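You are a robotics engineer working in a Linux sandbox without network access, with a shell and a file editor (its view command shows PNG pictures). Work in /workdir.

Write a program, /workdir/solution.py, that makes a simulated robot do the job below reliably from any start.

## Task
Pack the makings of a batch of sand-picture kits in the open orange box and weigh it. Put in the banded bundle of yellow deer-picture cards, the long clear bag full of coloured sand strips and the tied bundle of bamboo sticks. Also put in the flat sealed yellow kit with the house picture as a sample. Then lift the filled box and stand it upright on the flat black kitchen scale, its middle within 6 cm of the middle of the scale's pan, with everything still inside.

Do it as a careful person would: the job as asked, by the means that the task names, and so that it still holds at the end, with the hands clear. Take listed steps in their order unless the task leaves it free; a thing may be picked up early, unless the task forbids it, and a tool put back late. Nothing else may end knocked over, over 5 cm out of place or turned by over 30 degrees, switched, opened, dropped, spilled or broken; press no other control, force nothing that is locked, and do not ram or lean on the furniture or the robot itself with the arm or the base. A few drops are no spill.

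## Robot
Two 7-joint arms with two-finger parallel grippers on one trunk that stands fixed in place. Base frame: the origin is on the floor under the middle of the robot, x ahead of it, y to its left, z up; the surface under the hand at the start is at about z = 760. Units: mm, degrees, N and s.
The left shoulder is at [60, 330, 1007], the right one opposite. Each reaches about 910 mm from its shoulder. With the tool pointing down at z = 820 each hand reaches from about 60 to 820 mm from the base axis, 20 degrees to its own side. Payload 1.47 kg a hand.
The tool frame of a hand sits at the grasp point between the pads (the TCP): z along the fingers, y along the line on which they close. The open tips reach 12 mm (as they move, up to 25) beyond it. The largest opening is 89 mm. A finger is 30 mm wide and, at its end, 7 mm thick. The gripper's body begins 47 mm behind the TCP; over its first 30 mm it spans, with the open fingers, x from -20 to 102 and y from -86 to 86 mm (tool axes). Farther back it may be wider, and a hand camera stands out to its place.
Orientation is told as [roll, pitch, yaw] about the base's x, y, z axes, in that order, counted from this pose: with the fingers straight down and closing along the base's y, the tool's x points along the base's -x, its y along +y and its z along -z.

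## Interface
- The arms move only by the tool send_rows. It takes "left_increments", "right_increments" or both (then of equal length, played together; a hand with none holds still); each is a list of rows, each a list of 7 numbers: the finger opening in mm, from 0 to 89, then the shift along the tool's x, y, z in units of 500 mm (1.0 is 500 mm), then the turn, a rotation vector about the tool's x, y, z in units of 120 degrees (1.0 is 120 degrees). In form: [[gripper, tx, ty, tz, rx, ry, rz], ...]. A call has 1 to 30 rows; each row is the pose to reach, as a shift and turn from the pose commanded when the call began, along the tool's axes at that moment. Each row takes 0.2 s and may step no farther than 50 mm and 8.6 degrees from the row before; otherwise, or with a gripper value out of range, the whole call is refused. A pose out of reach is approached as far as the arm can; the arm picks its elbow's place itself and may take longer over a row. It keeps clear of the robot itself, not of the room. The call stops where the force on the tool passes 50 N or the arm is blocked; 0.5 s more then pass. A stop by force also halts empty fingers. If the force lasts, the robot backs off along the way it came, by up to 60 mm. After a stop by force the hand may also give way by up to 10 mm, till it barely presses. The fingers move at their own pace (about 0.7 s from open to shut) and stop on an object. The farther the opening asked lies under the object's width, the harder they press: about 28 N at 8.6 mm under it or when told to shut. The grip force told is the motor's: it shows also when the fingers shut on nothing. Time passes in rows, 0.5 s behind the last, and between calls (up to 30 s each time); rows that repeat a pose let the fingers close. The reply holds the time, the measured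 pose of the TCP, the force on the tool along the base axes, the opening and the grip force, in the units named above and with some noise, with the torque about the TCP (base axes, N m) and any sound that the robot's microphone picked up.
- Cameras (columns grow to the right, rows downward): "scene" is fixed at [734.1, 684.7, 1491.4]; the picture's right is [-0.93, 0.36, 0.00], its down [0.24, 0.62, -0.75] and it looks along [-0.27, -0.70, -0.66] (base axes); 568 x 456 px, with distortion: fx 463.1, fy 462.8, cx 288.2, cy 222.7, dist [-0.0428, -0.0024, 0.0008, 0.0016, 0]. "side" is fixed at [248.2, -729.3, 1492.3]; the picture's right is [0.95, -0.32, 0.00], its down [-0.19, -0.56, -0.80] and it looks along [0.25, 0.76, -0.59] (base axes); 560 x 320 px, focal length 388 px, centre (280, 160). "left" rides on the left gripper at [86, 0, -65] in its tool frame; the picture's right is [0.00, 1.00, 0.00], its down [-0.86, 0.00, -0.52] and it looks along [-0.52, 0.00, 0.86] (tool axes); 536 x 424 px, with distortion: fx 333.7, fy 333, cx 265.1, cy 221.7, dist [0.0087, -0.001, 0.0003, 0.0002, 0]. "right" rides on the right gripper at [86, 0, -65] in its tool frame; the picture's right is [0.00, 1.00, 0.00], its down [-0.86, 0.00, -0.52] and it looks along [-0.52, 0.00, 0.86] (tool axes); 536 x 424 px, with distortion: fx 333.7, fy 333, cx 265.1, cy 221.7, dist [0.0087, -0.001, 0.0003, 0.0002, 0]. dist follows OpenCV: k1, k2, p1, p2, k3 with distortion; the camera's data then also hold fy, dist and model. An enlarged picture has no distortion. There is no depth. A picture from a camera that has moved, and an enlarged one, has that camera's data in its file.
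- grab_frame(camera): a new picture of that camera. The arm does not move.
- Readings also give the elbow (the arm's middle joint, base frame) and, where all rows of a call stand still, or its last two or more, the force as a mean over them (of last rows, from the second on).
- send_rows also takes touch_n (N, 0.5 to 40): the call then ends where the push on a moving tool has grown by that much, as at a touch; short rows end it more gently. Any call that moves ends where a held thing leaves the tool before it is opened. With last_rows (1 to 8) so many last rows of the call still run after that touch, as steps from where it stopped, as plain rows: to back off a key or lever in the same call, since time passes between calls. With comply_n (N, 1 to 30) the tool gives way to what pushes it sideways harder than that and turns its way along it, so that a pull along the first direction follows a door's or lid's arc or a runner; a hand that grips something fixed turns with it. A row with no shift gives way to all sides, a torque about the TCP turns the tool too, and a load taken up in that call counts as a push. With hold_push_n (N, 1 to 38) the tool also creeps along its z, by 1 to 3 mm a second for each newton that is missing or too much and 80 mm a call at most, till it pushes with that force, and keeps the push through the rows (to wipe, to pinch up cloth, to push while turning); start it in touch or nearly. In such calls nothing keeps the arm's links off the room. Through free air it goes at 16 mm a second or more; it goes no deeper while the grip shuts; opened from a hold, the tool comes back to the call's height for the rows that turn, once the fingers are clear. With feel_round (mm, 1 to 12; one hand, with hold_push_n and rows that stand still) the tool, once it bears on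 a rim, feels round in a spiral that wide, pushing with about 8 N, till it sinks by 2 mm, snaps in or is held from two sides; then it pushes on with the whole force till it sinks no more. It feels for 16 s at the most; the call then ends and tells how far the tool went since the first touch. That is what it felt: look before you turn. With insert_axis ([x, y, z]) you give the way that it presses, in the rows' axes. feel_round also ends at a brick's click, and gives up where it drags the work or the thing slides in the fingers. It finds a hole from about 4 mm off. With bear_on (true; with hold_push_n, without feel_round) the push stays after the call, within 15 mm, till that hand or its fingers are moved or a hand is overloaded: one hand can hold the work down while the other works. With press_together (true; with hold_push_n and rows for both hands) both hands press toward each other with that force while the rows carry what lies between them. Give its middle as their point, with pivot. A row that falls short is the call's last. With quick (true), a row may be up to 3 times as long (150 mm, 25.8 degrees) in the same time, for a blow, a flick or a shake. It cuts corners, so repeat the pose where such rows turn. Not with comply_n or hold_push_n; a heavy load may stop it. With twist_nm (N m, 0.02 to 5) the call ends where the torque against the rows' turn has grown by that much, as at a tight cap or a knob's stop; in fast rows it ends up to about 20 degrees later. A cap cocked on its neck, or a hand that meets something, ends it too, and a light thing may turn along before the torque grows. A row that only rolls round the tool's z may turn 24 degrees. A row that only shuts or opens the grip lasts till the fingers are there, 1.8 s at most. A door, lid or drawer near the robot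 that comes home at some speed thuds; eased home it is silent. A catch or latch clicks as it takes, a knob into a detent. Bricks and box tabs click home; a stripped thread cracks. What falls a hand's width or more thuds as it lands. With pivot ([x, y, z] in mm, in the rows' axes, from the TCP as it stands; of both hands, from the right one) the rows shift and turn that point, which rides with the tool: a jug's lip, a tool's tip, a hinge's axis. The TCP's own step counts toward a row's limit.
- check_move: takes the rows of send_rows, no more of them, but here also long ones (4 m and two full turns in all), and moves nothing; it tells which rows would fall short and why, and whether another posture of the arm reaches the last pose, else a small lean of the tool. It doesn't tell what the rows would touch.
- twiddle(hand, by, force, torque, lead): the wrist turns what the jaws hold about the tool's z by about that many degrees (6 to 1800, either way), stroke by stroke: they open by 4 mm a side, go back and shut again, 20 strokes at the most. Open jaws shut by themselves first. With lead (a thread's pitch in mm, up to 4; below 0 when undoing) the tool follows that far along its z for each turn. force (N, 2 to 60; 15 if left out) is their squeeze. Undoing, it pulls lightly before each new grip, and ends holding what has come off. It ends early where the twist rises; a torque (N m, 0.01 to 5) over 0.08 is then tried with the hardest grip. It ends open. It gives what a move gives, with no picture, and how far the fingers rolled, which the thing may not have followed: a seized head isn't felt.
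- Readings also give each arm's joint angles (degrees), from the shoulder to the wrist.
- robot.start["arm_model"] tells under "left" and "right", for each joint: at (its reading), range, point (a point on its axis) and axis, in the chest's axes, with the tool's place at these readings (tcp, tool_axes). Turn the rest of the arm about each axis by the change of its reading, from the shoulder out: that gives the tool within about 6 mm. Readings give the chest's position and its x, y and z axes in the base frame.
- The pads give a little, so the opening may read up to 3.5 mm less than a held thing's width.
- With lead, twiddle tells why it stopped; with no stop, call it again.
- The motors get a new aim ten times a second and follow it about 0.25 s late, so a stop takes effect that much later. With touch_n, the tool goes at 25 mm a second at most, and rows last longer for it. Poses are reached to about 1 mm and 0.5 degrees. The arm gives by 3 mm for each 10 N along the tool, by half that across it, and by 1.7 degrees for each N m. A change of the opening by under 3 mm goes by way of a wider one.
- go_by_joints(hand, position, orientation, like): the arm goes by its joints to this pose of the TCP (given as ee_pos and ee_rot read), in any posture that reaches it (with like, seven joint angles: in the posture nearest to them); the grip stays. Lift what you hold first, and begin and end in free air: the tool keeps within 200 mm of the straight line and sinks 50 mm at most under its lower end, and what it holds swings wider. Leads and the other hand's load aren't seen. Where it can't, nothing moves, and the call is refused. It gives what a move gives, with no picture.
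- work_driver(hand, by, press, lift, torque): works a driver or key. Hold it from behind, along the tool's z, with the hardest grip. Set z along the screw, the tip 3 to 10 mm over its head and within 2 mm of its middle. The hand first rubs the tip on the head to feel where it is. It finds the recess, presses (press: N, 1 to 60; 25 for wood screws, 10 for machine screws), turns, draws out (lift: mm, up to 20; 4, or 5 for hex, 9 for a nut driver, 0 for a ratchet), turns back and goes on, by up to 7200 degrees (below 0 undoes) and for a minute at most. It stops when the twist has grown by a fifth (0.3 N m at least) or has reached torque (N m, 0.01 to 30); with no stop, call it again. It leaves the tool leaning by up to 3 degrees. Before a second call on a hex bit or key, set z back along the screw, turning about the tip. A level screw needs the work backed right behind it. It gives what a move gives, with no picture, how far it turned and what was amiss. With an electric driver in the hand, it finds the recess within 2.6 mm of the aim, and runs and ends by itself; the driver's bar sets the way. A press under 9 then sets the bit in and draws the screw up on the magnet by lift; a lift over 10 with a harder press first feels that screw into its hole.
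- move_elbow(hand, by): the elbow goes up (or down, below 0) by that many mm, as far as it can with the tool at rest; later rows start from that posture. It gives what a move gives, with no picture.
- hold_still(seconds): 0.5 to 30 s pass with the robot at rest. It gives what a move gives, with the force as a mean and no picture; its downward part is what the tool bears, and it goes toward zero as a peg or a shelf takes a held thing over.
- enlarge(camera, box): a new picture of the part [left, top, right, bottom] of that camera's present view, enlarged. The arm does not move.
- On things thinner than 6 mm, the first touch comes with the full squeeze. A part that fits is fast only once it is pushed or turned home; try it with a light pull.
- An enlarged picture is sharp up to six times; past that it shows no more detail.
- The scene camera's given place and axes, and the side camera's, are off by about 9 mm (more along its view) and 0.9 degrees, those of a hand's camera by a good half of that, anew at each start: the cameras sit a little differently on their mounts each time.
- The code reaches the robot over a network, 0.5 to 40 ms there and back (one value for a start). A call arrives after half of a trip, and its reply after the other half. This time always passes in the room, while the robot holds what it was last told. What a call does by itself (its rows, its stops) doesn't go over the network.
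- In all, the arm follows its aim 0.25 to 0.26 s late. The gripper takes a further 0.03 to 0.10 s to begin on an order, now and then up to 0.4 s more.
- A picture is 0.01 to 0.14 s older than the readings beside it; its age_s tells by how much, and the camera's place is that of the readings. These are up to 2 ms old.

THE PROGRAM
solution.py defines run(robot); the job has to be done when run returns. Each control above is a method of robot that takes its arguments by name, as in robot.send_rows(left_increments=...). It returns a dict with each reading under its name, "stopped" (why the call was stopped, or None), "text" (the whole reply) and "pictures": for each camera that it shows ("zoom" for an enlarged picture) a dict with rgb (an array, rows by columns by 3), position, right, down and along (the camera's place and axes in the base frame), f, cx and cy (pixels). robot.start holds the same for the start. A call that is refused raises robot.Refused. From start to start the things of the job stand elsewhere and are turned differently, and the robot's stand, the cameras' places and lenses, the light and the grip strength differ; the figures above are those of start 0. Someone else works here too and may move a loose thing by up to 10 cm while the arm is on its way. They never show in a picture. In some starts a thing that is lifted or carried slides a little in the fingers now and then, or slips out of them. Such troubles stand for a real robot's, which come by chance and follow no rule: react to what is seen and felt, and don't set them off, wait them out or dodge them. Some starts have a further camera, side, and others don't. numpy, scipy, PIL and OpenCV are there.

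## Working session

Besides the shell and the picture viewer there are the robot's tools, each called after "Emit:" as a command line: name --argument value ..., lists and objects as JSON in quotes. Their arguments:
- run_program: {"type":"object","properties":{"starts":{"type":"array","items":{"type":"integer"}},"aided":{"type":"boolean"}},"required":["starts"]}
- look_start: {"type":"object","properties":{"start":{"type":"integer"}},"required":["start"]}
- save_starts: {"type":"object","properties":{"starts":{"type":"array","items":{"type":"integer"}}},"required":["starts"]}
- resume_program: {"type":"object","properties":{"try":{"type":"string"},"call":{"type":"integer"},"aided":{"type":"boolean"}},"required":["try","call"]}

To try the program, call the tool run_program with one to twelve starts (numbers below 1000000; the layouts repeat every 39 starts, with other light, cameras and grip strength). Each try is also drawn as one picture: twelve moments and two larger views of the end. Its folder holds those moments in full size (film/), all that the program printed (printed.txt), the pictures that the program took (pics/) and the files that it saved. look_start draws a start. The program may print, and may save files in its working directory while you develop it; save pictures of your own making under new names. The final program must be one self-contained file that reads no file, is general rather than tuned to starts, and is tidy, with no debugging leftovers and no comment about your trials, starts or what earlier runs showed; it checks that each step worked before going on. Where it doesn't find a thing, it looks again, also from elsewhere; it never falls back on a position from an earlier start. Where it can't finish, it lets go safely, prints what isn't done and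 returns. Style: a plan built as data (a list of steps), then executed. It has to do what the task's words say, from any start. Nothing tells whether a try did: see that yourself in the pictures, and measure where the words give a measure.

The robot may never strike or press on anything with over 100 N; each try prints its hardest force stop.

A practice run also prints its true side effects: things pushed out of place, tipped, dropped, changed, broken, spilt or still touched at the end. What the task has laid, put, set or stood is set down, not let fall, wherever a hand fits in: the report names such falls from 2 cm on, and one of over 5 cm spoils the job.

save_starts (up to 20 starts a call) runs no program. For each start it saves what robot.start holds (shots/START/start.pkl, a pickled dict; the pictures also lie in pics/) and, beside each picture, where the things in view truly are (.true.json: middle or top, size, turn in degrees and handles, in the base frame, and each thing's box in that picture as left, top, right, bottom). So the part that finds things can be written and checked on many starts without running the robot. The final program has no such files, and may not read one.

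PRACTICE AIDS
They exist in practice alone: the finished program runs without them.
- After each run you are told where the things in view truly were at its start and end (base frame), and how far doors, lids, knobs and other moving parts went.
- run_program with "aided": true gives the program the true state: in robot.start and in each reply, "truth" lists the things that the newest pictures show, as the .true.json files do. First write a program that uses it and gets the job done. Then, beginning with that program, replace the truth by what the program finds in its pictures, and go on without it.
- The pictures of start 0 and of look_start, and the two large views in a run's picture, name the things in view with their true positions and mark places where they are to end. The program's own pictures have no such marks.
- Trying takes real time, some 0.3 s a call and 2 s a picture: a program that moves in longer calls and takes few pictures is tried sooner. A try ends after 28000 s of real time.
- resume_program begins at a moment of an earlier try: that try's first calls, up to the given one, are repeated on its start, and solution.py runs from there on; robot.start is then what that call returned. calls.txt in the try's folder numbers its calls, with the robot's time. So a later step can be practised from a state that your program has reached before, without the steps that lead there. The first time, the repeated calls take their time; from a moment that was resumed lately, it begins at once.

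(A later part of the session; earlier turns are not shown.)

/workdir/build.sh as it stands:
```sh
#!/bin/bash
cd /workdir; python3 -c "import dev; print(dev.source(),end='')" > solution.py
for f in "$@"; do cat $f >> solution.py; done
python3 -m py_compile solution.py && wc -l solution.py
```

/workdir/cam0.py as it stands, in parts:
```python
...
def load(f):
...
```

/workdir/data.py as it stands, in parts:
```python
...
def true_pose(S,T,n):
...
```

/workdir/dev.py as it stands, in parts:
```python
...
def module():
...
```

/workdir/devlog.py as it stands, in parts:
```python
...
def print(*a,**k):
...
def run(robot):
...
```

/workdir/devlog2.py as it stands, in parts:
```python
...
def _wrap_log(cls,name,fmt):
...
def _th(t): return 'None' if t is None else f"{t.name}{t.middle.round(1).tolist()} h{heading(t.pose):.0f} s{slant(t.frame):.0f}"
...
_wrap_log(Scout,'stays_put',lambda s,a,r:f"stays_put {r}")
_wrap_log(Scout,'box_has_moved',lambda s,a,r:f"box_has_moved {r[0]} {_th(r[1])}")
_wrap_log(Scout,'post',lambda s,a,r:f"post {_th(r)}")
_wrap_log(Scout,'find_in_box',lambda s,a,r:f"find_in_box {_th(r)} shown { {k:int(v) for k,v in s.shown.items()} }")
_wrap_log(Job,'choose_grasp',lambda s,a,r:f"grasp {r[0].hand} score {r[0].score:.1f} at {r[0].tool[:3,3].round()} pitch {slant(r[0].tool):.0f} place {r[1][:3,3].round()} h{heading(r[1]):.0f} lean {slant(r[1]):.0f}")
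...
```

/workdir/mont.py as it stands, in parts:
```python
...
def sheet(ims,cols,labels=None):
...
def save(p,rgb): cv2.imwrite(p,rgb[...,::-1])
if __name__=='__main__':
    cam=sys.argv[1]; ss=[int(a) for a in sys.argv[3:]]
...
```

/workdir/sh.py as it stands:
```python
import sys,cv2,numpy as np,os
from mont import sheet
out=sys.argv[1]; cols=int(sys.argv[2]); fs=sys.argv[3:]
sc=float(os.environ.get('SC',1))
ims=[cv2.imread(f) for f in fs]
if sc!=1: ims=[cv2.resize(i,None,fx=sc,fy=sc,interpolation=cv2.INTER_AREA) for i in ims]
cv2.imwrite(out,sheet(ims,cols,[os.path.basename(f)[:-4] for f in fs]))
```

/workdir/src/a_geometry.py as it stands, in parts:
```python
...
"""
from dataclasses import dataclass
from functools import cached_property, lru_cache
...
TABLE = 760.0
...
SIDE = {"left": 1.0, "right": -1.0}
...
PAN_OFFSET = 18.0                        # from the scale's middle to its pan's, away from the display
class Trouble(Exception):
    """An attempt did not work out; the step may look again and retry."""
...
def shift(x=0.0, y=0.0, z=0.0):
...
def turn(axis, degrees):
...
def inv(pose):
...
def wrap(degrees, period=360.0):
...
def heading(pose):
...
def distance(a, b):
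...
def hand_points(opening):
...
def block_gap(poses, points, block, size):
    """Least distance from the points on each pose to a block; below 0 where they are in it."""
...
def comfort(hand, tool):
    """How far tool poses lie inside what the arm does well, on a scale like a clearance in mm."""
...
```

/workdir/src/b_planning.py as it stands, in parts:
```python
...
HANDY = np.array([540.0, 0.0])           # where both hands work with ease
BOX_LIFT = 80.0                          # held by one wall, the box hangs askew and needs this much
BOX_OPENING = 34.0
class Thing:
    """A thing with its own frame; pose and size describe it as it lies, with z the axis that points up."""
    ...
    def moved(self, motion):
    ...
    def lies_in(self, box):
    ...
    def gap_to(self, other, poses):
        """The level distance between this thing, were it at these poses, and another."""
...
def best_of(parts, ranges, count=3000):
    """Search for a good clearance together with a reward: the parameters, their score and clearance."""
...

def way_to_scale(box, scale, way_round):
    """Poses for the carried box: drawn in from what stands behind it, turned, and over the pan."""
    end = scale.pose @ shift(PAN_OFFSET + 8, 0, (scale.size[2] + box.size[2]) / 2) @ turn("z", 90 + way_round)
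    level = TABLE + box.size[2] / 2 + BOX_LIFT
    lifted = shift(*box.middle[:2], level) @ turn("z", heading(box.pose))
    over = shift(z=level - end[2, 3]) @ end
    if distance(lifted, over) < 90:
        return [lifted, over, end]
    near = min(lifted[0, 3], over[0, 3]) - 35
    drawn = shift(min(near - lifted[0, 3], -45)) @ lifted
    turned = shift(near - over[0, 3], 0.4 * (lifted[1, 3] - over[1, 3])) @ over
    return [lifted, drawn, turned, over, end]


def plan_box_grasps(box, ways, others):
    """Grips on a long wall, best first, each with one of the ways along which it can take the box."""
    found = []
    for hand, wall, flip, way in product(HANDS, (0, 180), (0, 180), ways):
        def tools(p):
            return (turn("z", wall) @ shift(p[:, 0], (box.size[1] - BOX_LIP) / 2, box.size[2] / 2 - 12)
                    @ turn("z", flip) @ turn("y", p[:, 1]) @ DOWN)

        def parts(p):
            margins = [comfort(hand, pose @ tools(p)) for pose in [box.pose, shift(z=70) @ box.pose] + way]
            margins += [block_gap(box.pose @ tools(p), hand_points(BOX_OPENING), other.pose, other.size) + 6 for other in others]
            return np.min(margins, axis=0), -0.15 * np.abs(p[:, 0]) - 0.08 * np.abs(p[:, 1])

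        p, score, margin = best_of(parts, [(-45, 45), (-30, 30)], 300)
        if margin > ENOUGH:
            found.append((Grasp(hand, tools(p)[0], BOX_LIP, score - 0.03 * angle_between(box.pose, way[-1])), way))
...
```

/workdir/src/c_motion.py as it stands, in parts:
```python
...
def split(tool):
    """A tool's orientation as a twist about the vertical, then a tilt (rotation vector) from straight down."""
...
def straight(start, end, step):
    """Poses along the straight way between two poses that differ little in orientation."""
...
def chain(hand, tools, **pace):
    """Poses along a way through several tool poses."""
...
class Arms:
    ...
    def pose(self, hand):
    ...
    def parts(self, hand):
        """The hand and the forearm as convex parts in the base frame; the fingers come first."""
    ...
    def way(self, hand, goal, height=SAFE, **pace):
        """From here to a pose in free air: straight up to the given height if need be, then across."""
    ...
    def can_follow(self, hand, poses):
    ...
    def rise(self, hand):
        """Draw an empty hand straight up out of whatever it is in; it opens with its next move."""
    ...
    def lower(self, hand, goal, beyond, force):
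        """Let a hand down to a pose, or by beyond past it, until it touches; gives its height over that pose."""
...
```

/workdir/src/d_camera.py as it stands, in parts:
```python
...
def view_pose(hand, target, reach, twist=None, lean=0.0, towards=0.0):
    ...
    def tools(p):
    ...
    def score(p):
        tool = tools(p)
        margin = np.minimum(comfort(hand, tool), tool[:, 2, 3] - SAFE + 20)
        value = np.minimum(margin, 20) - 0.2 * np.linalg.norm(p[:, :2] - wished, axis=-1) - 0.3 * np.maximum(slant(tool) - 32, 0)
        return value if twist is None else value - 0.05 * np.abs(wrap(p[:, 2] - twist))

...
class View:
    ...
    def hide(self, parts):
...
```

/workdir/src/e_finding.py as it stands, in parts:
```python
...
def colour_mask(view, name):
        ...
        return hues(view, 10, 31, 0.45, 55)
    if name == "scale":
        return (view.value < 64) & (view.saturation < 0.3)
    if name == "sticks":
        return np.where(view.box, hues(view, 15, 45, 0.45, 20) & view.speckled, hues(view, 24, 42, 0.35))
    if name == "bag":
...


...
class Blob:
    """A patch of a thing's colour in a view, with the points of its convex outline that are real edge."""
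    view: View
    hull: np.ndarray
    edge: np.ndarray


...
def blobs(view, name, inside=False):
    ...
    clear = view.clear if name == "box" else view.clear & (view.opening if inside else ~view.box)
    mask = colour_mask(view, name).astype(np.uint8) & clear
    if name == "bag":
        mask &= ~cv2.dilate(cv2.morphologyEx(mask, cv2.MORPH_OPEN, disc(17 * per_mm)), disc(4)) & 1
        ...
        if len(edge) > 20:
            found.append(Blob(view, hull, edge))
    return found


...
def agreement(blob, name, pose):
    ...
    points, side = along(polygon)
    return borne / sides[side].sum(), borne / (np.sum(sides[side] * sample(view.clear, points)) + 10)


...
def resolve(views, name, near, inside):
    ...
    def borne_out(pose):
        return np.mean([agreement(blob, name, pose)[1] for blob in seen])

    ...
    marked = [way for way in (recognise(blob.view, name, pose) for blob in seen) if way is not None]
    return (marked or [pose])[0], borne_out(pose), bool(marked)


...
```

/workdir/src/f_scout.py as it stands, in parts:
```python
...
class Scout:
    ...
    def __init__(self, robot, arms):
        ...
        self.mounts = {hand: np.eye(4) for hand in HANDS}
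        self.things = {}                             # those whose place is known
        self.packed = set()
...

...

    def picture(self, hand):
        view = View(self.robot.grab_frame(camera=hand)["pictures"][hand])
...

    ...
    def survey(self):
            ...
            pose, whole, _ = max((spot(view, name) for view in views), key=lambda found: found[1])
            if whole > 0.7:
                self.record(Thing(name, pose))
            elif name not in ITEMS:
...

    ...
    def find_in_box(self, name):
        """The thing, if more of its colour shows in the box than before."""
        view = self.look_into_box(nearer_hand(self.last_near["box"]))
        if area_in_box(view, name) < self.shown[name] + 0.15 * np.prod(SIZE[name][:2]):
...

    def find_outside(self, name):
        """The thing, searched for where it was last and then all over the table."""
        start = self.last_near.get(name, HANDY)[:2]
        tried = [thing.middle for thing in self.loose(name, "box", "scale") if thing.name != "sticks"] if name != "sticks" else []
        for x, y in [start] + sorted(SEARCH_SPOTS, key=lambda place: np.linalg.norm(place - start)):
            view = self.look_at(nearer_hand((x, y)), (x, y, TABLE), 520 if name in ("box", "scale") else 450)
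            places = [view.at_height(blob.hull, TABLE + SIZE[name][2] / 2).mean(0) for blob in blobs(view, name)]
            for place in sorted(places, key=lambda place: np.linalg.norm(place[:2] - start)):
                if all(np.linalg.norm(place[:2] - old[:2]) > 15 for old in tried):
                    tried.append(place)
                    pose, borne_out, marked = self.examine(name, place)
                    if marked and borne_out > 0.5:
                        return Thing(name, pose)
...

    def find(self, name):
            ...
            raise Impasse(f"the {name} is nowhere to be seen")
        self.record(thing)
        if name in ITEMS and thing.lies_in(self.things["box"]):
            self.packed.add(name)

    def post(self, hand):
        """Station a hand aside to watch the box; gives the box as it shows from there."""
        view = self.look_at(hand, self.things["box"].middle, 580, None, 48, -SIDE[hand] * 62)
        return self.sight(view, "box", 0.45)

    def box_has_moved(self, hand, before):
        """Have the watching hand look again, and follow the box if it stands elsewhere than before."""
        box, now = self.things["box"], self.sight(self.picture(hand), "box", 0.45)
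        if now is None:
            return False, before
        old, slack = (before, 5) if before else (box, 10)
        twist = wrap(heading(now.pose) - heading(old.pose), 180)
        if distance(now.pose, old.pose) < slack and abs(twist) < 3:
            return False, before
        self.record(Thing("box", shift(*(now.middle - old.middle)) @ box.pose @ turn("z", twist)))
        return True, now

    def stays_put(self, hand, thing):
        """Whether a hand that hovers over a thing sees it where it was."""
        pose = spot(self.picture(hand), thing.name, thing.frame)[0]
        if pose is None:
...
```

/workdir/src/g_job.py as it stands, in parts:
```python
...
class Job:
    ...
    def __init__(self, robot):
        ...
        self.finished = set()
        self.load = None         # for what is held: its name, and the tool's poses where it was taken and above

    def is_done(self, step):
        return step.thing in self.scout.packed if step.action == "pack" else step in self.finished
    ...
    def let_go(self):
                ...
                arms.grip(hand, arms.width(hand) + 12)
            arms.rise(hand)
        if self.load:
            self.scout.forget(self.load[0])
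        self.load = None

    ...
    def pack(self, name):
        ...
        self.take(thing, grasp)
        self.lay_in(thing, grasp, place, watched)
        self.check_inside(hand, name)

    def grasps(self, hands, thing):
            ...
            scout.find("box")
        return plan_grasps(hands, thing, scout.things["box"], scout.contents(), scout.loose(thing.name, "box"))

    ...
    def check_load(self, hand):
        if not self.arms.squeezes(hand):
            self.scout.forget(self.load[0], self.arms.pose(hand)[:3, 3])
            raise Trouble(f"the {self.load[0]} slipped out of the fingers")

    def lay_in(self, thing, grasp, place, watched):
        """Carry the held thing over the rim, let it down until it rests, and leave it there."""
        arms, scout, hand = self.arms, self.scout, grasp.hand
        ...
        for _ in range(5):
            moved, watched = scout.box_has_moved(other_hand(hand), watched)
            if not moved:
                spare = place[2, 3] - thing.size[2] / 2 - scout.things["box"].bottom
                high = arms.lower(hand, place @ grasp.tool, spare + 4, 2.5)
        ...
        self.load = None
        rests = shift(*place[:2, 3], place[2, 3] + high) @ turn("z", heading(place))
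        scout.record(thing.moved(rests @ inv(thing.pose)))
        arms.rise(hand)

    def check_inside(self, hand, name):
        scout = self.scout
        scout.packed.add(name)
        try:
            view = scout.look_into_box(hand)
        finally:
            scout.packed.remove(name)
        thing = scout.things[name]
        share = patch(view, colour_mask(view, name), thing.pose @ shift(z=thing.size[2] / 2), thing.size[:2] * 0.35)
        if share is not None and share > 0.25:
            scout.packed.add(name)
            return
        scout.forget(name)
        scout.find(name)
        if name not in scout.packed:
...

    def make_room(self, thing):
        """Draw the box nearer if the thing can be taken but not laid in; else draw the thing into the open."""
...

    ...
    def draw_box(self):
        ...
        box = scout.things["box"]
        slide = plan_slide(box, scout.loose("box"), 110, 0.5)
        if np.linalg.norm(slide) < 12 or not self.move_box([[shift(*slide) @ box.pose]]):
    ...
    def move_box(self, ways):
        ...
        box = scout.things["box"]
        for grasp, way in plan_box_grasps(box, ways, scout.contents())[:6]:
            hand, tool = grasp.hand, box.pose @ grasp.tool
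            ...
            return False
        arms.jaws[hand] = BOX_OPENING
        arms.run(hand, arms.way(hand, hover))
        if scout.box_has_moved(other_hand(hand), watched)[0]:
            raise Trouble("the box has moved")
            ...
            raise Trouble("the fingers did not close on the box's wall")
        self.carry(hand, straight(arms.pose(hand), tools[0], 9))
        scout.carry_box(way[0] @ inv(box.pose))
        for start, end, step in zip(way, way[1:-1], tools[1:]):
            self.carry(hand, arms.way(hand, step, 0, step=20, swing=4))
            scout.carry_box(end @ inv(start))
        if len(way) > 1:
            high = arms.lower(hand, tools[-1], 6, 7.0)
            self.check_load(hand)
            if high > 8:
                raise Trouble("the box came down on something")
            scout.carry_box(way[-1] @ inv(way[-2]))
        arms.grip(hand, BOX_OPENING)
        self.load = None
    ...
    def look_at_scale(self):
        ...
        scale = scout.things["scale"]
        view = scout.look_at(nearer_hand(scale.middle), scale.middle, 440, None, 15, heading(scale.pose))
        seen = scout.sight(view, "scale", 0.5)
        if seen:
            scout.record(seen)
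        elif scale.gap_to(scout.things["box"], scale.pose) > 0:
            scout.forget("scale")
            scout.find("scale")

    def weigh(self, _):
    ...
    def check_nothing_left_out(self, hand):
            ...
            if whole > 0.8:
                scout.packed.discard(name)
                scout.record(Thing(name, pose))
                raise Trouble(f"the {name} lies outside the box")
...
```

```bash
cd /workdir && python3 - <<'E'
s=open('src/f_scout.py').read()
a=s.index("        self.things = {}"); b=s.index("    def picture(")
s=s[:a]+'''        self.things = {}                             # the things on the table whose place is known
        self.packed = {}                             # the frames of those in the box, in the box's frame
        self.last = {}                               # the frame at which each was last, as near as known
        self.shown = dict.fromkeys(ITEMS, 0.0)       # the area of each colour in the box before the next goes in

    def contents(self):
        return [Thing(name, self.last["box"] @ frame) for name, frame in self.packed.items()]

    def others(self, name):
        """What lies on the table besides the box and the named thing."""
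        return [thing for thing in self.things.values() if thing.name not in (name, "box")]

    def record(self, thing):
        """Remember where a thing was seen. The box looks alike from both ends, so it counts as turned least."""
        if thing.name == "box" and "box" in self.last and abs(wrap(heading(thing.frame) - heading(self.last["box"]))) > 90:
            thing = Thing("box", thing.frame @ turn("z", 180))
        self.put(thing)

    def put(self, thing):
        self.things[thing.name], self.last[thing.name] = thing, thing.frame
        self.packed.pop(thing.name, None)

    def put_in_box(self, thing):
        self.forget(thing.name, thing.frame)
        self.packed[thing.name] = inv(self.last["box"]) @ thing.frame

    def forget(self, name, last=None):
        self.things.pop(name, None)
        if last is not None:
            self.last[name] = last

'''+s[b:]
s=s.replace('nearer_hand(self.last_near["box"])','nearer_hand(self.last["box"][:3, 3])')
s=s.replace('''        start = self.last_near.get(name, HANDY)[:2]
        tried = [thing.middle for thing in self.loose(name, "box", "scale") if thing.name != "sticks"] if name != "sticks" else []
''','''        start, tried = self.last[name][:2, 3] if name in self.last else HANDY, []
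''')
s=s.replace('''            for place in sorted(places, key=lambda place: np.linalg.norm(place[:2] - start)):
                if all(np.linalg.norm(place[:2] - old[:2]) > 15 for old in tried):''','''            for place in sorted(places, key=lambda place: np.linalg.norm(place[:2] - start)):
                if all(np.linalg.norm(place[:2] - old[:2]) > 25 for old in tried):''')
s=s.replace('''        self.record(thing)
        if name in ITEMS and thing.lies_in(self.things["box"]):
            self.packed.add(name)
''','''        if name in ITEMS and thing.lies_in(self.things["box"]):
            self.put_in_box(thing)
        else:
            self.record(thing)
''')
open('src/f_scout.py','w').write(s)
s=open('src/g_job.py').read()
s=s.replace('scout.loose(thing.name, "box")','scout.others(thing.name)').replace('scout.loose("box")','scout.others("box")')
s=s.replace('''        self.lay_in(thing, grasp, place, watched)
        self.check_inside(hand, name)
''','''        scout.put_in_box(self.lay_in(thing, grasp, place, watched))
        self.check_inside(hand, name)
''')
s=s.replace('''        rests = shift(*place[:2, 3], place[2, 3] + high) @ turn("z", heading(place))
        scout.record(thing.moved(rests @ inv(thing.pose)))
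        arms.rise(hand)
''','''        arms.rise(hand)
        return thing.moved(shift(*place[:2, 3], place[2, 3] + high) @ turn("z", heading(place)) @ inv(thing.pose))
''')
s=s.replace('''leave it there."""''','''leave it there; gives it as it lies."""''')
a=s.index("    def check_inside"); b=s.index("    def make_room")
s=s[:a]+'''    def check_inside(self, hand, name):
        scout = self.scout
        frame = scout.packed.pop(name)
        view = scout.look_into_box(hand)
        thing = Thing(name, scout.last["box"] @ frame)
        share = patch(view, colour_mask(view, name), thing.pose @ shift(z=thing.size[2] / 2), thing.size[:2] * 0.35)
        if share is not None and share > 0.25:
            scout.put_in_box(thing)
        else:
            scout.find(name)
        if name not in scout.packed:
            raise Trouble(f"the {name} did not stay in the box")

'''+s[b:]
s=s.replace('''            self.scout.forget(self.load[0], self.arms.pose(hand)[:3, 3])
            raise Trouble(f"the {self.load[0]} slipped out of the fingers")''','''            name, home, _ = self.load
            self.scout.forget(name, self.arms.pose(hand) @ inv(home) @ self.scout.last[name])
            raise Trouble(f"the {name} slipped out of the fingers")''')
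s=s.replace('''        scout.carry_box(way[0] @ inv(box.pose))
        for start, end, step in zip(way, way[1:-1], tools[1:]):
            self.carry(hand, arms.way(hand, step, 0, step=20, swing=4))
            scout.carry_box(end @ inv(start))
        if len(way) > 1:
''','''        if len(way) > 1:
            self.carry(hand, chain(hand, tools[:-1], step=20, swing=4))
''')
s=s.replace('''            scout.carry_box(way[-1] @ inv(way[-2]))
''','')
s=s.replace('''        self.load = None
        arms.run(hand, straight(arms.pose(hand), shift(z=75)''','''        self.load = None
        scout.put(Thing("box", way[-1]))
        arms.run(hand, straight(arms.pose(hand), shift(z=75)''')
s=s.replace("                scout.packed.discard(name)\n","")
open('src/g_job.py','w').write(s)
E
./build.sh devlog.py devlog2.py; wc -l src/*
```

```text
1743 solution.py
  234 src/a_geometry.py
  269 src/b_planning.py
  183 src/c_motion.py
  188 src/d_camera.py
  264 src/e_finding.py
  198 src/f_scout.py
  313 src/g_job.py
 1649 total
```

Emit:
run_program --starts '[0,1,5,17]' --aided true

```text
start 0: the program ran to its end; ended at 369 s after 162 calls; force stops 0; side effects: none; picture: runs/015_start0/film.png
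truly, at the start (base frame, mm): card bundle middle [384.0, -177.0, 770.0], turned 28.0 degrees; orange delivery box middle [711.0, 66.0, 815.0], turned -8.0 degrees; bag of sand strips middle [351.0, 45.0, 772.0], turned -4.0 degrees; stick bundle middle [794.0, 278.0, 792.0], turned 36.0 degrees; stiff sealed kit middle [462.0, 237.0, 764.0], turned 46.0 degrees; kitchen scale pan top [668.0, -290.0, 778.0], turned -90.0 degrees
truly, at the end (base frame, mm): card bundle middle [676.0, -268.0, 792.0], turned -38.0 degrees; orange delivery box middle [676.0, -288.0, 833.0], turned -90.0 degrees; bag of sand strips middle [681.0, -292.0, 814.0], turned 27.0 degrees; stick bundle middle [654.0, -352.0, 814.0], turned -86.0 degrees; stiff sealed kit middle [677.0, -261.0, 830.0], turned 178.0 degrees; kitchen scale pan top [668.0, -290.0, 778.0], turned -90.0 degrees; kitchen scale tare button middle [564.0, -345.0, 779.0], slid to -0.0 (shut 0.0, open 2.0)
truly, parts that move: kitchen scale tare button slides from 0 (shut) to 2 (open) mm: -0 at the start, -0 to -0 on the way, -0 at the end; top stock drawer slides from 0 (shut) to 475 (open) mm: 0 at the start, 0 to 0 on the way, 0 at the end
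Done: find the things on the table
Done: put the bundle of deer cards in the box
Trying to put the bag of sand strips in the box: the bag has moved
Done: put the bag of sand strips in the box
Done: put the bundle of bamboo sticks in the box
Done: put the sealed house kit in the box
Done: stand the filled box on the scale

start 1: the program ran to its end; ended at 546 s after 304 calls; force stops 0; side effects: none; picture: runs/015_start1/film.png
truly, at the start (base frame, mm): card bundle middle [478.0, -407.0, 770.0], turned 1.0 degrees; orange delivery box middle [790.0, 40.0, 815.0], turned -90.0 degrees; bag of sand strips middle [508.0, 52.0, 772.0], turned 17.0 degrees; stick bundle middle [746.0, 227.0, 792.0], turned 9.0 degrees; stiff sealed kit middle [505.0, 421.0, 764.0], turned -84.0 degrees; kitchen scale pan top [768.0, -240.0, 778.0], turned -90.0 degrees
truly, at the end (base frame, mm): card bundle middle [787.0, -281.0, 792.0], turned 42.0 degrees; orange delivery box middle [779.0, -240.0, 833.0], turned -90.0 degrees; bag of sand strips middle [785.0, -253.0, 814.0], turned 150.0 degrees; stick bundle middle [761.0, -190.0, 814.0], turned -43.0 degrees; stiff sealed kit middle [780.0, -261.0, 830.0], turned -6.0 degrees; kitchen scale pan top [768.0, -240.0, 778.0], turned -90.0 degrees
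truly, parts that move: kitchen scale tare button slides from 0 (shut) to 2 (open) mm: -0 at the start, -0 to -0 on the way, -0 at the end
Done: find the things on the table
Done: put the bundle of deer cards in the box
Done: put the bag of sand strips in the box
Done: put the bundle of bamboo sticks in the box
Done: put the sealed house kit in the box
Trying to stand the filled box on the scale: the box has moved
Trying to stand the filled box on the scale: the box has moved
Trying to stand the filled box on the scale: the box has moved
Trying to stand the filled box on the scale: the box has moved
Trying to stand the filled box on the scale: the box has moved
Trying to stand the filled box on the scale: the box has moved
Trying to stand the filled box on the scale: the box has moved
Trying to stand the filled box on the scale: the box has moved
Trying to stand the filled box on the scale: the box has moved
Trying to stand the filled box on the scale: the box has moved
Trying to stand the filled box on the scale: the box has moved
Trying to stand the filled box on the scale: the box has moved
Trying to stand the filled box on the scale: the box has moved
Trying to stand the filled box on the scale: the box has moved
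Trying to stand the filled box on the scale: the box has moved
Trying to stand the filled box on the scale: the box has moved
Trying to stand the filled box on the scale: the box has moved
Trying to stand the filled box on the scale: the box has moved
Done: stand the filled box on the scale

start 5: the program ran to its end; ended at 345 s after 154 calls; force stops 0; side effects: none; picture: runs/015_start5/film.png
truly, at the start (base frame, mm): card bundle middle [446.0, -387.0, 770.0], turned 114.0 degrees; orange delivery box middle [755.0, -5.0, 815.0], turned -89.0 degrees; bag of sand strips middle [599.0, -34.0, 772.0], turned -4.0 degrees; stick bundle middle [616.0, 177.0, 792.0], turned 143.0 degrees; stiff sealed kit middle [444.0, 144.0, 764.0], turned -92.0 degrees; kitchen scale pan top [718.0, -290.0, 778.0], turned -90.0 degrees
truly, at the end (base frame, mm): card bundle middle [729.0, -288.0, 792.0], turned -155.0 degrees; orange delivery box middle [728.0, -289.0, 833.0], turned -90.0 degrees; bag of sand strips middle [728.0, -295.0, 814.0], turned -33.0 degrees; stick bundle middle [796.0, -358.0, 814.0], turned -173.0 degrees; stiff sealed kit middle [727.0, -254.0, 830.0], turned -2.0 degrees; kitchen scale pan top [718.0, -290.0, 778.0], turned -90.0 degrees; kitchen scale tare button middle [614.0, -345.0, 779.0], slid to -0.0 (shut 0.0, open 2.0)
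truly, parts that move: kitchen scale tare button slides from 0 (shut) to 2 (open) mm: -0 at the start, -0 to -0 on the way, -0 at the end
Done: find the things on the table
Done: put the bundle of deer cards in the box
Trying to put the bag of sand strips in the box: the right hand had no way with the bag
Done: put the bag of sand strips in the box
Done: put the bundle of bamboo sticks in the box
Done: put the sealed house kit in the box
Done: stand the filled box on the scale

start 17: the program ran to its end; ended at 540 s after 247 calls; force stops 0; side effects: none; picture: runs/015_start17/film.png
truly, at the start (base frame, mm): card bundle middle [347.0, -204.0, 770.0], turned -64.0 degrees; orange delivery box middle [648.0, -61.0, 815.0], turned -93.0 degrees; bag of sand strips middle [419.0, 20.0, 772.0], turned 11.0 degrees; stick bundle middle [587.0, 182.0, 792.0], turned 101.0 degrees; stiff sealed kit middle [460.0, 356.0, 764.0], turned 34.0 degrees; kitchen scale pan top [668.0, -290.0, 778.0], turned -90.0 degrees; kitchen scale tare button middle [564.0, -345.0, 779.0], slid to -0.0 (shut 0.0, open 2.0); kitchen scale middle [650.0, -290.0, 769.0], turned -90.0 degrees
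truly, at the end (base frame, mm): card bundle middle [674.0, -274.0, 792.0], turned -47.0 degrees; orange delivery box middle [678.0, -289.0, 833.0], turned -90.0 degrees; bag of sand strips middle [683.0, -292.0, 814.0], turned -26.0 degrees; stick bundle middle [731.0, -343.0, 814.0], turned -6.0 degrees; stiff sealed kit middle [681.0, -254.0, 830.0], turned 4.0 degrees; kitchen scale pan top [668.0, -290.0, 778.0], turned -90.0 degrees; kitchen scale tare button middle [564.0, -345.0, 779.0], slid to -0.0 (shut 0.0, open 2.0); small usb plug middle [496.0, 727.0, 763.0], turned -30.0 degrees
truly, parts that move: kitchen scale tare button slides from 0 (shut) to 2 (open) mm: -0 at the start, -0 to -0 on the way, -0 at the end
Trying to find the things on the table: the scale is nowhere to be seen
Done: find the things on the table
Done: put the bundle of deer cards in the box
Done: put the bag of sand strips in the box
Done: put the bundle of bamboo sticks in the box
Done: put the sealed house kit in the box
Done: stand the filled box on the scale
```

```bash
cd /workdir && grep -n "Done: put the sealed" runs/015_start1/log.txt; sed -n '/Done: put the sealed/,$p' runs/015_start1/log.txt | grep -v "grab_ [a-z]*$" | cut -c1-170 | head -36; echo; sed -n '1,/Done: find/p' runs/015_start17/log.txt | grep "~" | cut -c1-150 | head -30
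```

```text
180:# Done: put the sealed house kit in the box
# Done: put the sealed house kit in the box
108 go_by t230.9 l n0 [329.6,480.1,1080.0] [0.1,0.1,60.1] F[-0.6,1.4,0.4] w89.0 f0.0 q[-15,-33,-9,128,-5,85,-143]
109 send_ t235.6 r n21 [720.0,11.4,1105.0] [-0.1,28.5,-157.4] F[0.7,0.4,0.2] w88.9 f0.1 q[15,38,23,53,-20,62,13]
  ~ spot box 1.00 0.99 [788.8  39.4 815. ]
  ~ record box[788.8, 39.4, 815.0] h90 s0
111 send_ t239.0 r n14 [663.2,-293.1,1104.2] [16.2,23.5,-83.3] F[-0.3,-0.1,-0.4] w88.9 f0.0 q[-40,18,43,83,12,69,-96]
  ~ spot scale 1.00 0.98 [ 752.1 -241.2  769. ]
  ~ record scale[752.1, -241.2, 769.0] h0 s0
113 send_ t245.2 l n27 [572.7,368.8,1157.3] [5.2,-16.4,-133.7] F[0.0,-1.0,-0.2] w89.0 f0.0 q[-17,22,9,55,11,111,41]
114 send_ t247.7 l n10 [656.6,330.9,1185.5] [7.5,-22.5,-76.5] F[0.3,0.4,0.7] w89.0 f0.0 q[-11,20,3,59,20,89,98]
  ~ spot box 0.75 0.72 [789.1  37.7 815. ]
  ~ post box[789.1, 37.7, 815.0] h90 s0
116 check right hand would fall short: row 16, 17, 18, 19, 20, 21, 22, 23, 24, 25, 26, 27, 28, 29, 30 (row 16: joint 7 at its end (1 is at the shoulder); short by 5.0 mm 
  ~ spot box 0.74 0.71 [789.4  37.3 815. ]
  ~ post box[789.4, 37.3, 815.0] h89 s0
118 check every row is in reach
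119 send_ t251.0 r n12 [699.5,39.0,928.4] [0.3,24.0,-89.7] F[-0.3,0.6,0.5] w33.4 f0.0 q[8,57,34,48,-7,67,-62]
  ~ spot box 0.52 0.65 [789.4  44.9 815. ]
  ~ record box[788.7, 47.0, 815.0] h91 s0
  ~ box_has_moved True box[789.4, 44.9, 815.0] h90 s0
# Trying to stand the filled box on the scale: the box has moved
121 go_by t256.6 l n0 [330.2,480.1,1080.2] [-0.2,0.0,60.2] F[0.5,0.0,0.0] w89.0 f0.2 q[-15,-33,-9,128,-5,84,-143]
122 send_ t259.7 r n13 [719.0,17.8,1105.5] [-0.2,28.9,-158.5] F[0.1,-0.9,0.8] w88.6 f0.1 q[21,37,13,53,-13,61,12]
  ~ spot box 1.00 0.99 [788.8  39.3 815. ]
  ~ record box[788.8, 39.3, 815.0] h91 s0
124 send_ t263.1 r n14 [665.6,-292.7,1103.0] [15.9,22.8,-80.9] F[-0.4,-0.2,0.0] w88.6 f0.0 q[-29,18,29,80,16,71,-101]
  ~ spot scale 1.00 0.98 [ 752.  -240.5  769. ]
  ~ record scale[752.0, -240.5, 769.0] h0 s0
126 send_ t269.5 l n28 [580.8,357.4,1159.8] [13.2,-15.8,-132.3] F[-0.1,0.4,0.0] w89.0 f0.0 q[-17,15,6,66,18,101,41]
127 send_ t271.6 l n8 [644.1,328.6,1181.4] [17.7,-19.8,-89.3] F[-0.3,0.3,0.2] w89.0 f0.1 q[-11,10,4,76,20,77,84]
  ~ spot box 0.78 0.75 [789.3  38.  815. ]
  ~ post box[789.3, 38.0, 815.0] h90 s0
129 check every row is in reach
130 send_ t274.8 r n12 [697.6,39.9,927.0] [0.2,24.2,-89.3] F[0.1,0.0,-0.6] w34.2 f0.0 q[11,55,26,49,0,67,-65]
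  ~ spot box 0.52 0.64 [789.2  43.4 815. ]
  ~ record box[788.6, 44.7, 815.0] h91 s0

  ~ record box[648.4, -62.5, 815.0] h87 s0
  ~ examine scale [ 605. -317.  769.] -> scale[649.5, -289.7, 769.0] h0 s0 0.47 True
  ~ examine scale [ 578. -307.  769.] -> scale[649.4, -289.6, 769.0] h0 s0 0.47 True
  ~ examine scale [ 653. -284.  769.] -> scale[649.3, -289.9, 769.0] h1 s0 0.47 True
  ~ record box[648.5, -62.7, 815.0] h87 s0
  ~ examine scale [ 637. -315.  769.] -> scale[649.1, -290.1, 769.0] h0 s0 0.48 True
  ~ examine scale [ 615. -295.  769.] -> scale[649.4, -290.0, 769.0] h0 s0 0.48 True
  ~ examine scale [ 638. -282.  769.] -> scale[649.6, -289.8, 769.0] h0 s0 0.53 True
  ~ record scale[649.6, -289.8, 769.0] h0 s0
  ~ record cards[346.7, -204.1, 770.0] h116 s0
  ~ record bag[420.2, 20.5, 772.0] h101 s0
  ~ record sticks[587.0, 181.2, 792.0] h-2 s0
  ~ record kit[461.0, 356.3, 763.5] h34 s0
```

View /workdir/runs/015_start1/film.png

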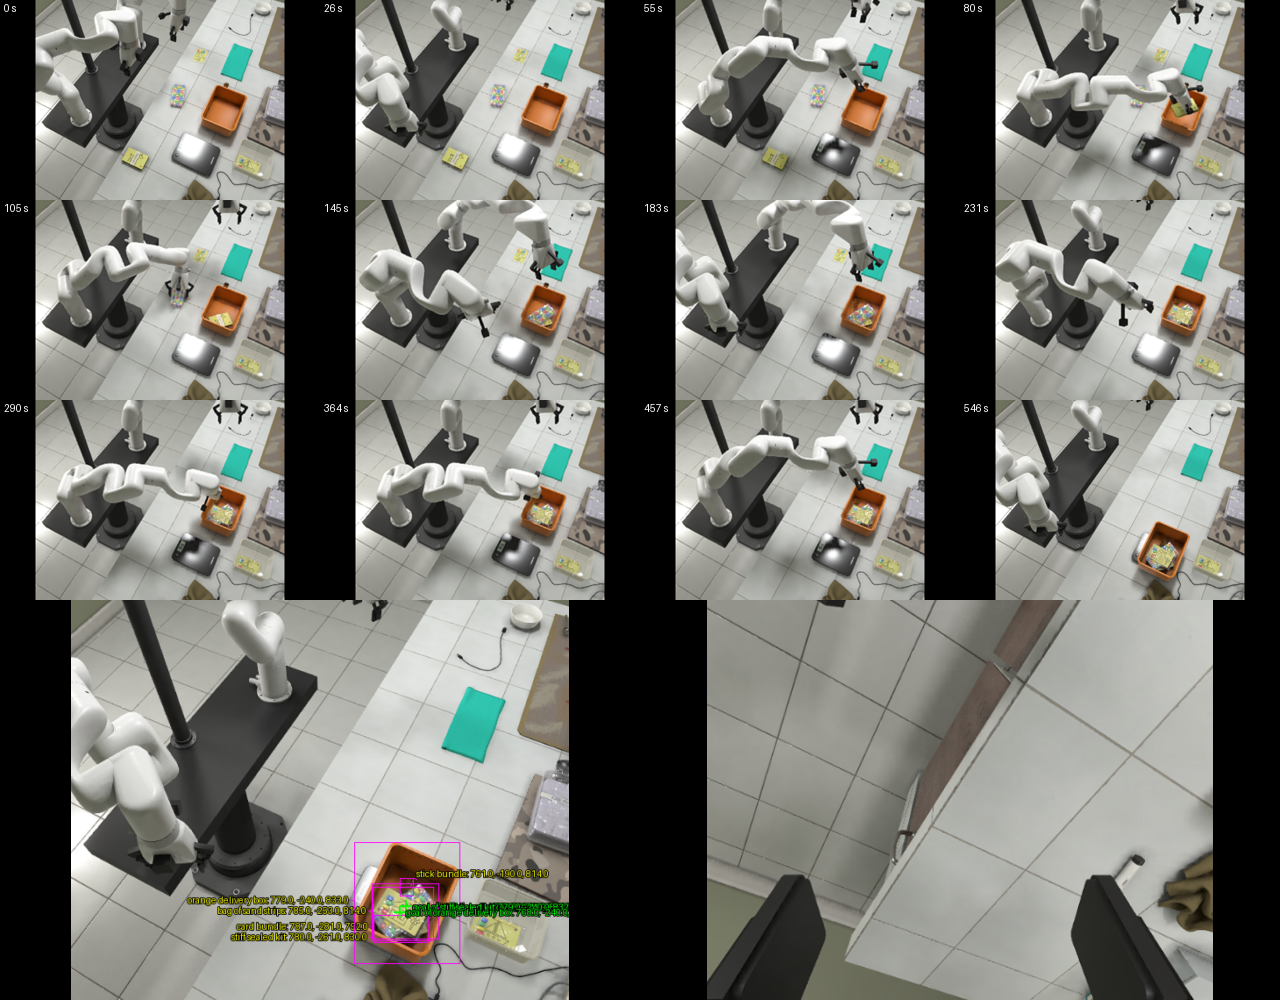

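```bash
cd /workdir && cat > tv.py <<'E'
"""tv.py name run:callno ... : mask/fit montage from logged shots"""
import dev,numpy as np,cv2,sys,pickle,glob,os
import data
from mont import sheet,save
S=dev.module(); np.set_printoptions(suppress=True,linewidth=200)
class FakeArms(S.Arms):
    def __init__(s,r): s.readings=r
def view(s,mount=None):
    v=S.View(s['pic']); h=s['cam']; v.pose=v.told@(s['mount'] if mount is None else mount)
    a=FakeArms(s['read']); v.hide(a.parts(h)[:4]+a.parts(S.other_hand(h)))
    b=s['things'].get('box')
    if b is None: b=data.true_pose(S,s['truth'],'box')
    if b is not None: v.mark_box(S.Thing('box',b))
    return v
_c={}
def shots(run):
    if run not in _c:
        ss=data.shots(run); last={s['cam']:s['mount'] for s in ss if 'mount' in s}
        for s in ss: s['mount']=last[s['cam']]
        _c[run]=ss
    return _c[run]
def shot(run,n): return min(shots(run),key=lambda s:abs(s['n']-n))
if __name__=='__main__':
    name=sys.argv[1].rstrip('+'); inside=sys.argv[1].endswith('+'); ims=[]
    for a in sys.argv[2:]:
        run,ns=a.split(':')
        for n in ns.split(','):
            s=shot(run,int(n)); v=view(s)
            im=np.clip(v.rgb,0,255).astype(np.uint8)
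            if name!='-':
                m=S.colour_mask(v,name)>0; im[m]=im[m]//2+np.array([0,0,120],np.uint8); im[v.clear==0]//=2
                for b in S.blobs(v,name,inside):
                    x,y=b.edge.round().astype(int).T; im[y,x]=(255,0,0)
                r=S.spot(v,name,s['things'].get(name)); print(run,s['n'],None if r[0] is None else r[0][:3,3].round(1),np.round(r[1:],2),s['truth'].get(name))
                if r[0] is not None: cv2.polylines(im,[S.shape_outline(v,name,r[0])[0].round().astype(np.int32)],True,(0,255,0),1)
            cv2.putText(im,f"{run[4:]}:{s['n']}",(5,18),0,0.6,(255,255,0),2); ims.append(im)
    save('v/a.png',sheet(ims,3))
E
grep -n "examine scale" -B2 runs/015_start17/log.txt | grep grab | head -2; OMP_NUM_THREADS=1 python3 tv.py box 015_start1:117,120,131; cp v/a.png v/b.png; OMP_NUM_THREADS=1 python3 tv.py scale 015_start17:26,29,31; python3 sh.py v/c.png 1 v/b.png v/a.png
```

```text
33-32 grab_ right
42-40 grab_ right
015_start1 117 [789.4  37.3 815. ] [0.74 0.71] ([787.0, 40.0, 815.0], -90.0, 0, [760.0, 870.0])
015_start1 120 [789.4  44.9 815. ] [0.52 0.65] ([787.0, 40.0, 815.0], -90.0, 0, [760.0, 870.0])
015_start1 131 [789.2  43.4 815. ] [0.52 0.64] ([787.0, 40.0, 815.0], -90.0, 0, [760.0, 870.0])
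015_start17 26 [ 651.2 -289.8  769. ] [0.39 0.56] ([668.0, -290.0, 778.0], -90.0, 0, None)
015_start17 28 [ 649.7 -289.5  769. ] [0.57 0.56] ([668.0, -290.0, 778.0], -90.0, 0, None)
015_start17 30 [ 648.9 -292.7  769. ] [0.47 0.46] ([668.0, -290.0, 778.0], -90.0, 0, None)
```

View /workdir/v/c.png

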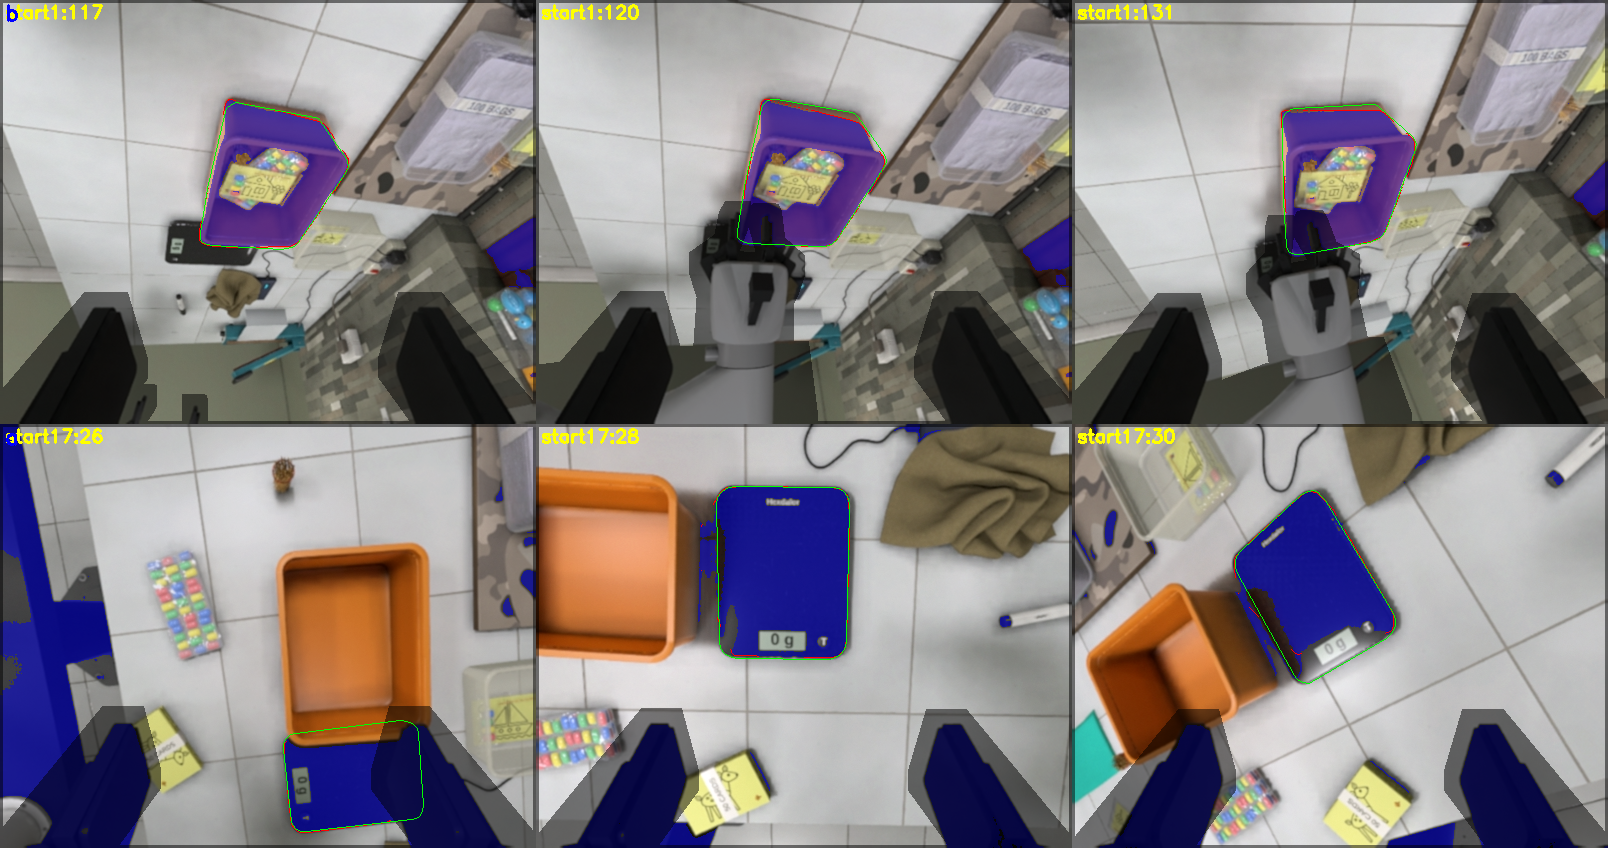

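```bash
cd /workdir && python3 - <<'E'
def sub(f,*pairs):
    s=open(f).read()
    for a,b in pairs:
        assert a in s,(f,a)
        s=s.replace(a,b)
    open(f,'w').write(s)
def between(f,a,b,new):
    s=open(f).read(); i=s.index(a); j=s.index(b,i) if b else len(s); open(f,'w').write(s[:i]+new+s[j:])
open('ed.py','w').write('''def sub(f,*pairs):
    s=open(f).read()
    for a,b in pairs:
        assert a in s,(f,a)
        s=s.replace(a,b)
    open(f,'w').write(s)
def between(f,a,b,new):
    s=open(f).read(); i=s.index(a); j=s.index(b,i) if b else len(s); open(f,'w').write(s[:i]+new+s[j:])
A,B,C,D,E,F,G=['/workdir/src/'+n+'.py' for n in 'a_geometry b_planning c_motion d_camera e_finding f_scout g_job'.split()]
''')
from ed import *
sub(A,("from dataclasses import","from copy import copy\nfrom dataclasses import"))
sub(E,('''    mask = colour_mask(view, name).astype(np.uint8) & clear
''','''    if name == "scale":
        clear = clear & ~cv2.dilate(view.box, disc(20 * per_mm))
    mask = colour_mask(view, name).astype(np.uint8) & clear
'''),
('''        return np.mean([agreement(blob, name, pose)[1] for blob in seen])''','''        return np.mean([agreement(blob, name, pose)[1] for blob in seen])'''),
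('''            found.append(Blob(view, hull, edge))''','''            found.append(Blob(view, clear, hull, edge))'''),
('''    view: View
''','''    view: View
    clear: np.ndarray    # where the thing could show
'''),
("sample(view.clear, points)) + 10)","sample(blob.clear, points)) + 10)"),
('''    return (marked or [pose])[0], borne_out(pose), bool(marked)''','''    shares = sorted(agreement(blob, name, pose)[1] for blob in seen)
    return (marked or [pose])[0], np.mean(shares[-2:]), bool(marked)'''))
between(F,"    def post(","    def stays_put",'''    def post(self, hand):
        """Station a hand aside to watch the box; gives its view."""
        return self.look_at(hand, self.things["box"].middle, 580, None, 48, -SIDE[hand] * 62)

    def box_has_moved(self, before, now):
        """Compare two views of the watching hand, where both are clear, and follow the box if it has moved."""
        box, views = self.things["box"], [copy(before), copy(now)]
        for view in views:
            view.clear = before.clear & now.clear
        old, new = (self.sight(view, "box", 0.4) for view in views)
        if new is None:
            return False
        old, slack = (old, 5) if old and distance(old.pose, box.pose) < 15 else (box, 12)
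        twist = wrap(heading(new.pose) - heading(old.pose), 180)
        if distance(new.pose, old.pose) < slack and abs(twist) < slack * 0.6:
            return False
        self.record(Thing("box", shift(*(new.middle - old.middle)) @ box.pose @ turn("z", twist)))
        return True

''')
sub(F,("            if whole > 0.7:\n","            if whole > (0.55 if name == \"scale\" else 0.7):\n"),
("if marked and borne_out > 0.5:","if marked and borne_out > 0.45:"))
sub(G,('''            moved, watched = scout.box_has_moved(other_hand(hand), watched)
            if not moved:
''','''            before, watched = watched, scout.picture(other_hand(hand))
            if not scout.box_has_moved(before, watched):
'''),
("if scout.box_has_moved(other_hand(hand), watched)[0]:","if scout.box_has_moved(watched, scout.picture(other_hand(hand))):"))
between(B,"def way_to_scale","def plan_box_grasps",'''def way_to_scale(box, scale, way_round):
    """Stations for the carried box: lifted, drawn in from what stands behind it, turned, over the pan and on it."""
    end = scale.pose @ shift(PAN_OFFSET + 8, 0, (scale.size[2] + box.size[2]) / 2) @ turn("z", 90 + way_round)
    level = TABLE + box.size[2] / 2 + BOX_LIFT
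    lifted = shift(*box.middle[:2], level) @ turn("z", heading(box.pose))
    over = shift(z=level - end[2, 3]) @ end
    if distance(lifted, over) < 90:
        return [lifted, over, end]
    near = min(lifted[0, 3], over[0, 3]) - 35
    drawn = shift(min(near - lifted[0, 3], -45)) @ lifted
    turned = shift(near - over[0, 3], 0.4 * (lifted[1, 3] - over[1, 3])) @ over
    return [lifted, drawn, turned, over, end]


def through(stations, step):
    """Poses along the straight ways from each station to the next."""
    return [pose for start, end in zip(stations, stations[1:]) for pose in straight(start, end, step)]


''')
sub(B,('''            margins = [comfort(hand, pose @ tools(p)) for pose in [box.pose, shift(z=70) @ box.pose] + way]
            margins += [block_gap(box.pose @ tools(p), hand_points(BOX_OPENING), other.pose, other.size) + 6 for other in others]
''','''            tool = tools(p)
            margins = [comfort(hand, pose @ tool) for pose in passed]
            margins += [block_gap(box.pose @ tool, hand_points(BOX_OPENING), other.pose, other.size) + 6 for other in others]
'''),
('''        p, score, margin = best_of(parts, [(-45, 45), (-30, 30)], 300)
''','''        passed = [box.pose, shift(z=70) @ box.pose] + way + through(way, 50)[::4]
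        p, score, margin = best_of(parts, [(-45, 45), (-30, 30)], 300)
'''))
between(G,"        for grasp, way in plan_box_grasps","        arms.jaws[hand] = BOX_OPENING",'''        watchers = {}
        for grasp, way in plan_box_grasps(box, ways, scout.contents())[:6]:
            hand, tool = grasp.hand, box.pose @ grasp.tool
            if hand not in watchers:
                watchers = {hand: scout.post(other_hand(hand))}
            hover = shift(z=70) @ tool
            tools = [pose @ grasp.tool for pose in through([box.pose] + way, 40)]
            if arms.can_follow(hand, arms.way(hand, hover) + straight(hover, tool, 40) + tools):
                break
        else:
            return False
''')
sub(G,("scout.box_has_moved(watched, scout.picture","scout.box_has_moved(watchers[hand], scout.picture"),
("straight(arms.pose(hand), tools[0], 9))","straight(arms.pose(hand), way[0] @ grasp.tool, 9))"),
("chain(hand, tools[:-1], step=20, swing=4))","[pose @ grasp.tool for pose in through(way[:-1], 20)])"),
("arms.lower(hand, tools[-1], 6, 7.0)","arms.lower(hand, way[-1] @ grasp.tool, 6, 7.0)"),
('''        view = scout.look_at(nearer_hand(scale.middle), scale.middle, 440, None, 15, heading(scale.pose))
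        seen = scout.sight(view, "scale", 0.5)
        if seen:
            scout.record(seen)
        elif scale.gap_to(scout.things["box"], scale.pose) > 0:
            scout.forget("scale")
            scout.find("scale")
''','''        covered = scale.gap_to(scout.things["box"], scale.pose) < -5
        for side in (0,) if covered else (0, 70, -70):
            view = scout.look_at(nearer_hand(scale.middle), scale.middle, 440, None, 18, heading(scale.pose) + side)
            seen = scout.sight(view, "scale", 0.55)
            if seen:
                return scout.record(seen)
        if not covered:
            scout.forget("scale")
            scout.find("scale")
'''))
sub('devlog2.py',('''f"box_has_moved {r[0]} {_th(r[1])}"''','''f"box_has_moved {r}"'''),('''_wrap_log(Scout,'post',lambda s,a,r:f"post {_th(r)}")\n''',''))
E
./build.sh devlog.py devlog2.py;  OMP_NUM_THREADS=1 timeout 570 python3 t_plan.py 100 140 | grep -v "^[0-9]* \[[0-9. -]*\] \[\('bag:lean[0-9]', \)\?'box:r turn[0-9]* s\([5-9]\|1[0-9]\)'\]"
```

```text
1761 solution.py
101 [738. 144.] ['cards:lean6', 'box:r turn3 s8'] 3
105 [790.  40.] ['bag:lean5', 'kit:lean11', 'box:r turn0 s3'] 3
107 [727.  18.] ['bag:lean5', 'kit:lean4', 'box:r turn21 s10'] 3
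110 [790. -10.] ['bag:lean6', 'kit:lean9', 'box:r turn0 s9'] 4
113 [790.  40.] ['bag:lean5', 'kit:lean11', 'box:r turn0 s5'] 3
114 [695.  85.] ['bag:lean10', 'box:r turn83 s7'] 2
116 [697.  -9.] ['cards:lean8', 'bag:lean6', 'kit:pull[-110.   43.]', 'box:r turn6 s11'] 4
118 [790.  40.] ['cards:lean15', 'kit:lean8', 'box:r turn0 s2'] 2
122 [780.  45.] ['bag:lean7', 'kit:lean5', 'box:r turn1 s7'] 4
124 [735.  -1.] ['bag:lean6', 'kit:lean6', 'box:r turn15 s9'] 3
125 [741. -36.] ['kit:lean5', 'box:r turn13 s10'] 4
130 [802.   3.] ['cards:pull[-33. -61.]', 'cards:lean11', 'bag:lean4', 'kit:lean11', 'box:r turn0 s5'] 3
132 [781.  -7.] ['cards:lean3', 'kit:lean6', 'box:r turn94 s6'] 3
```

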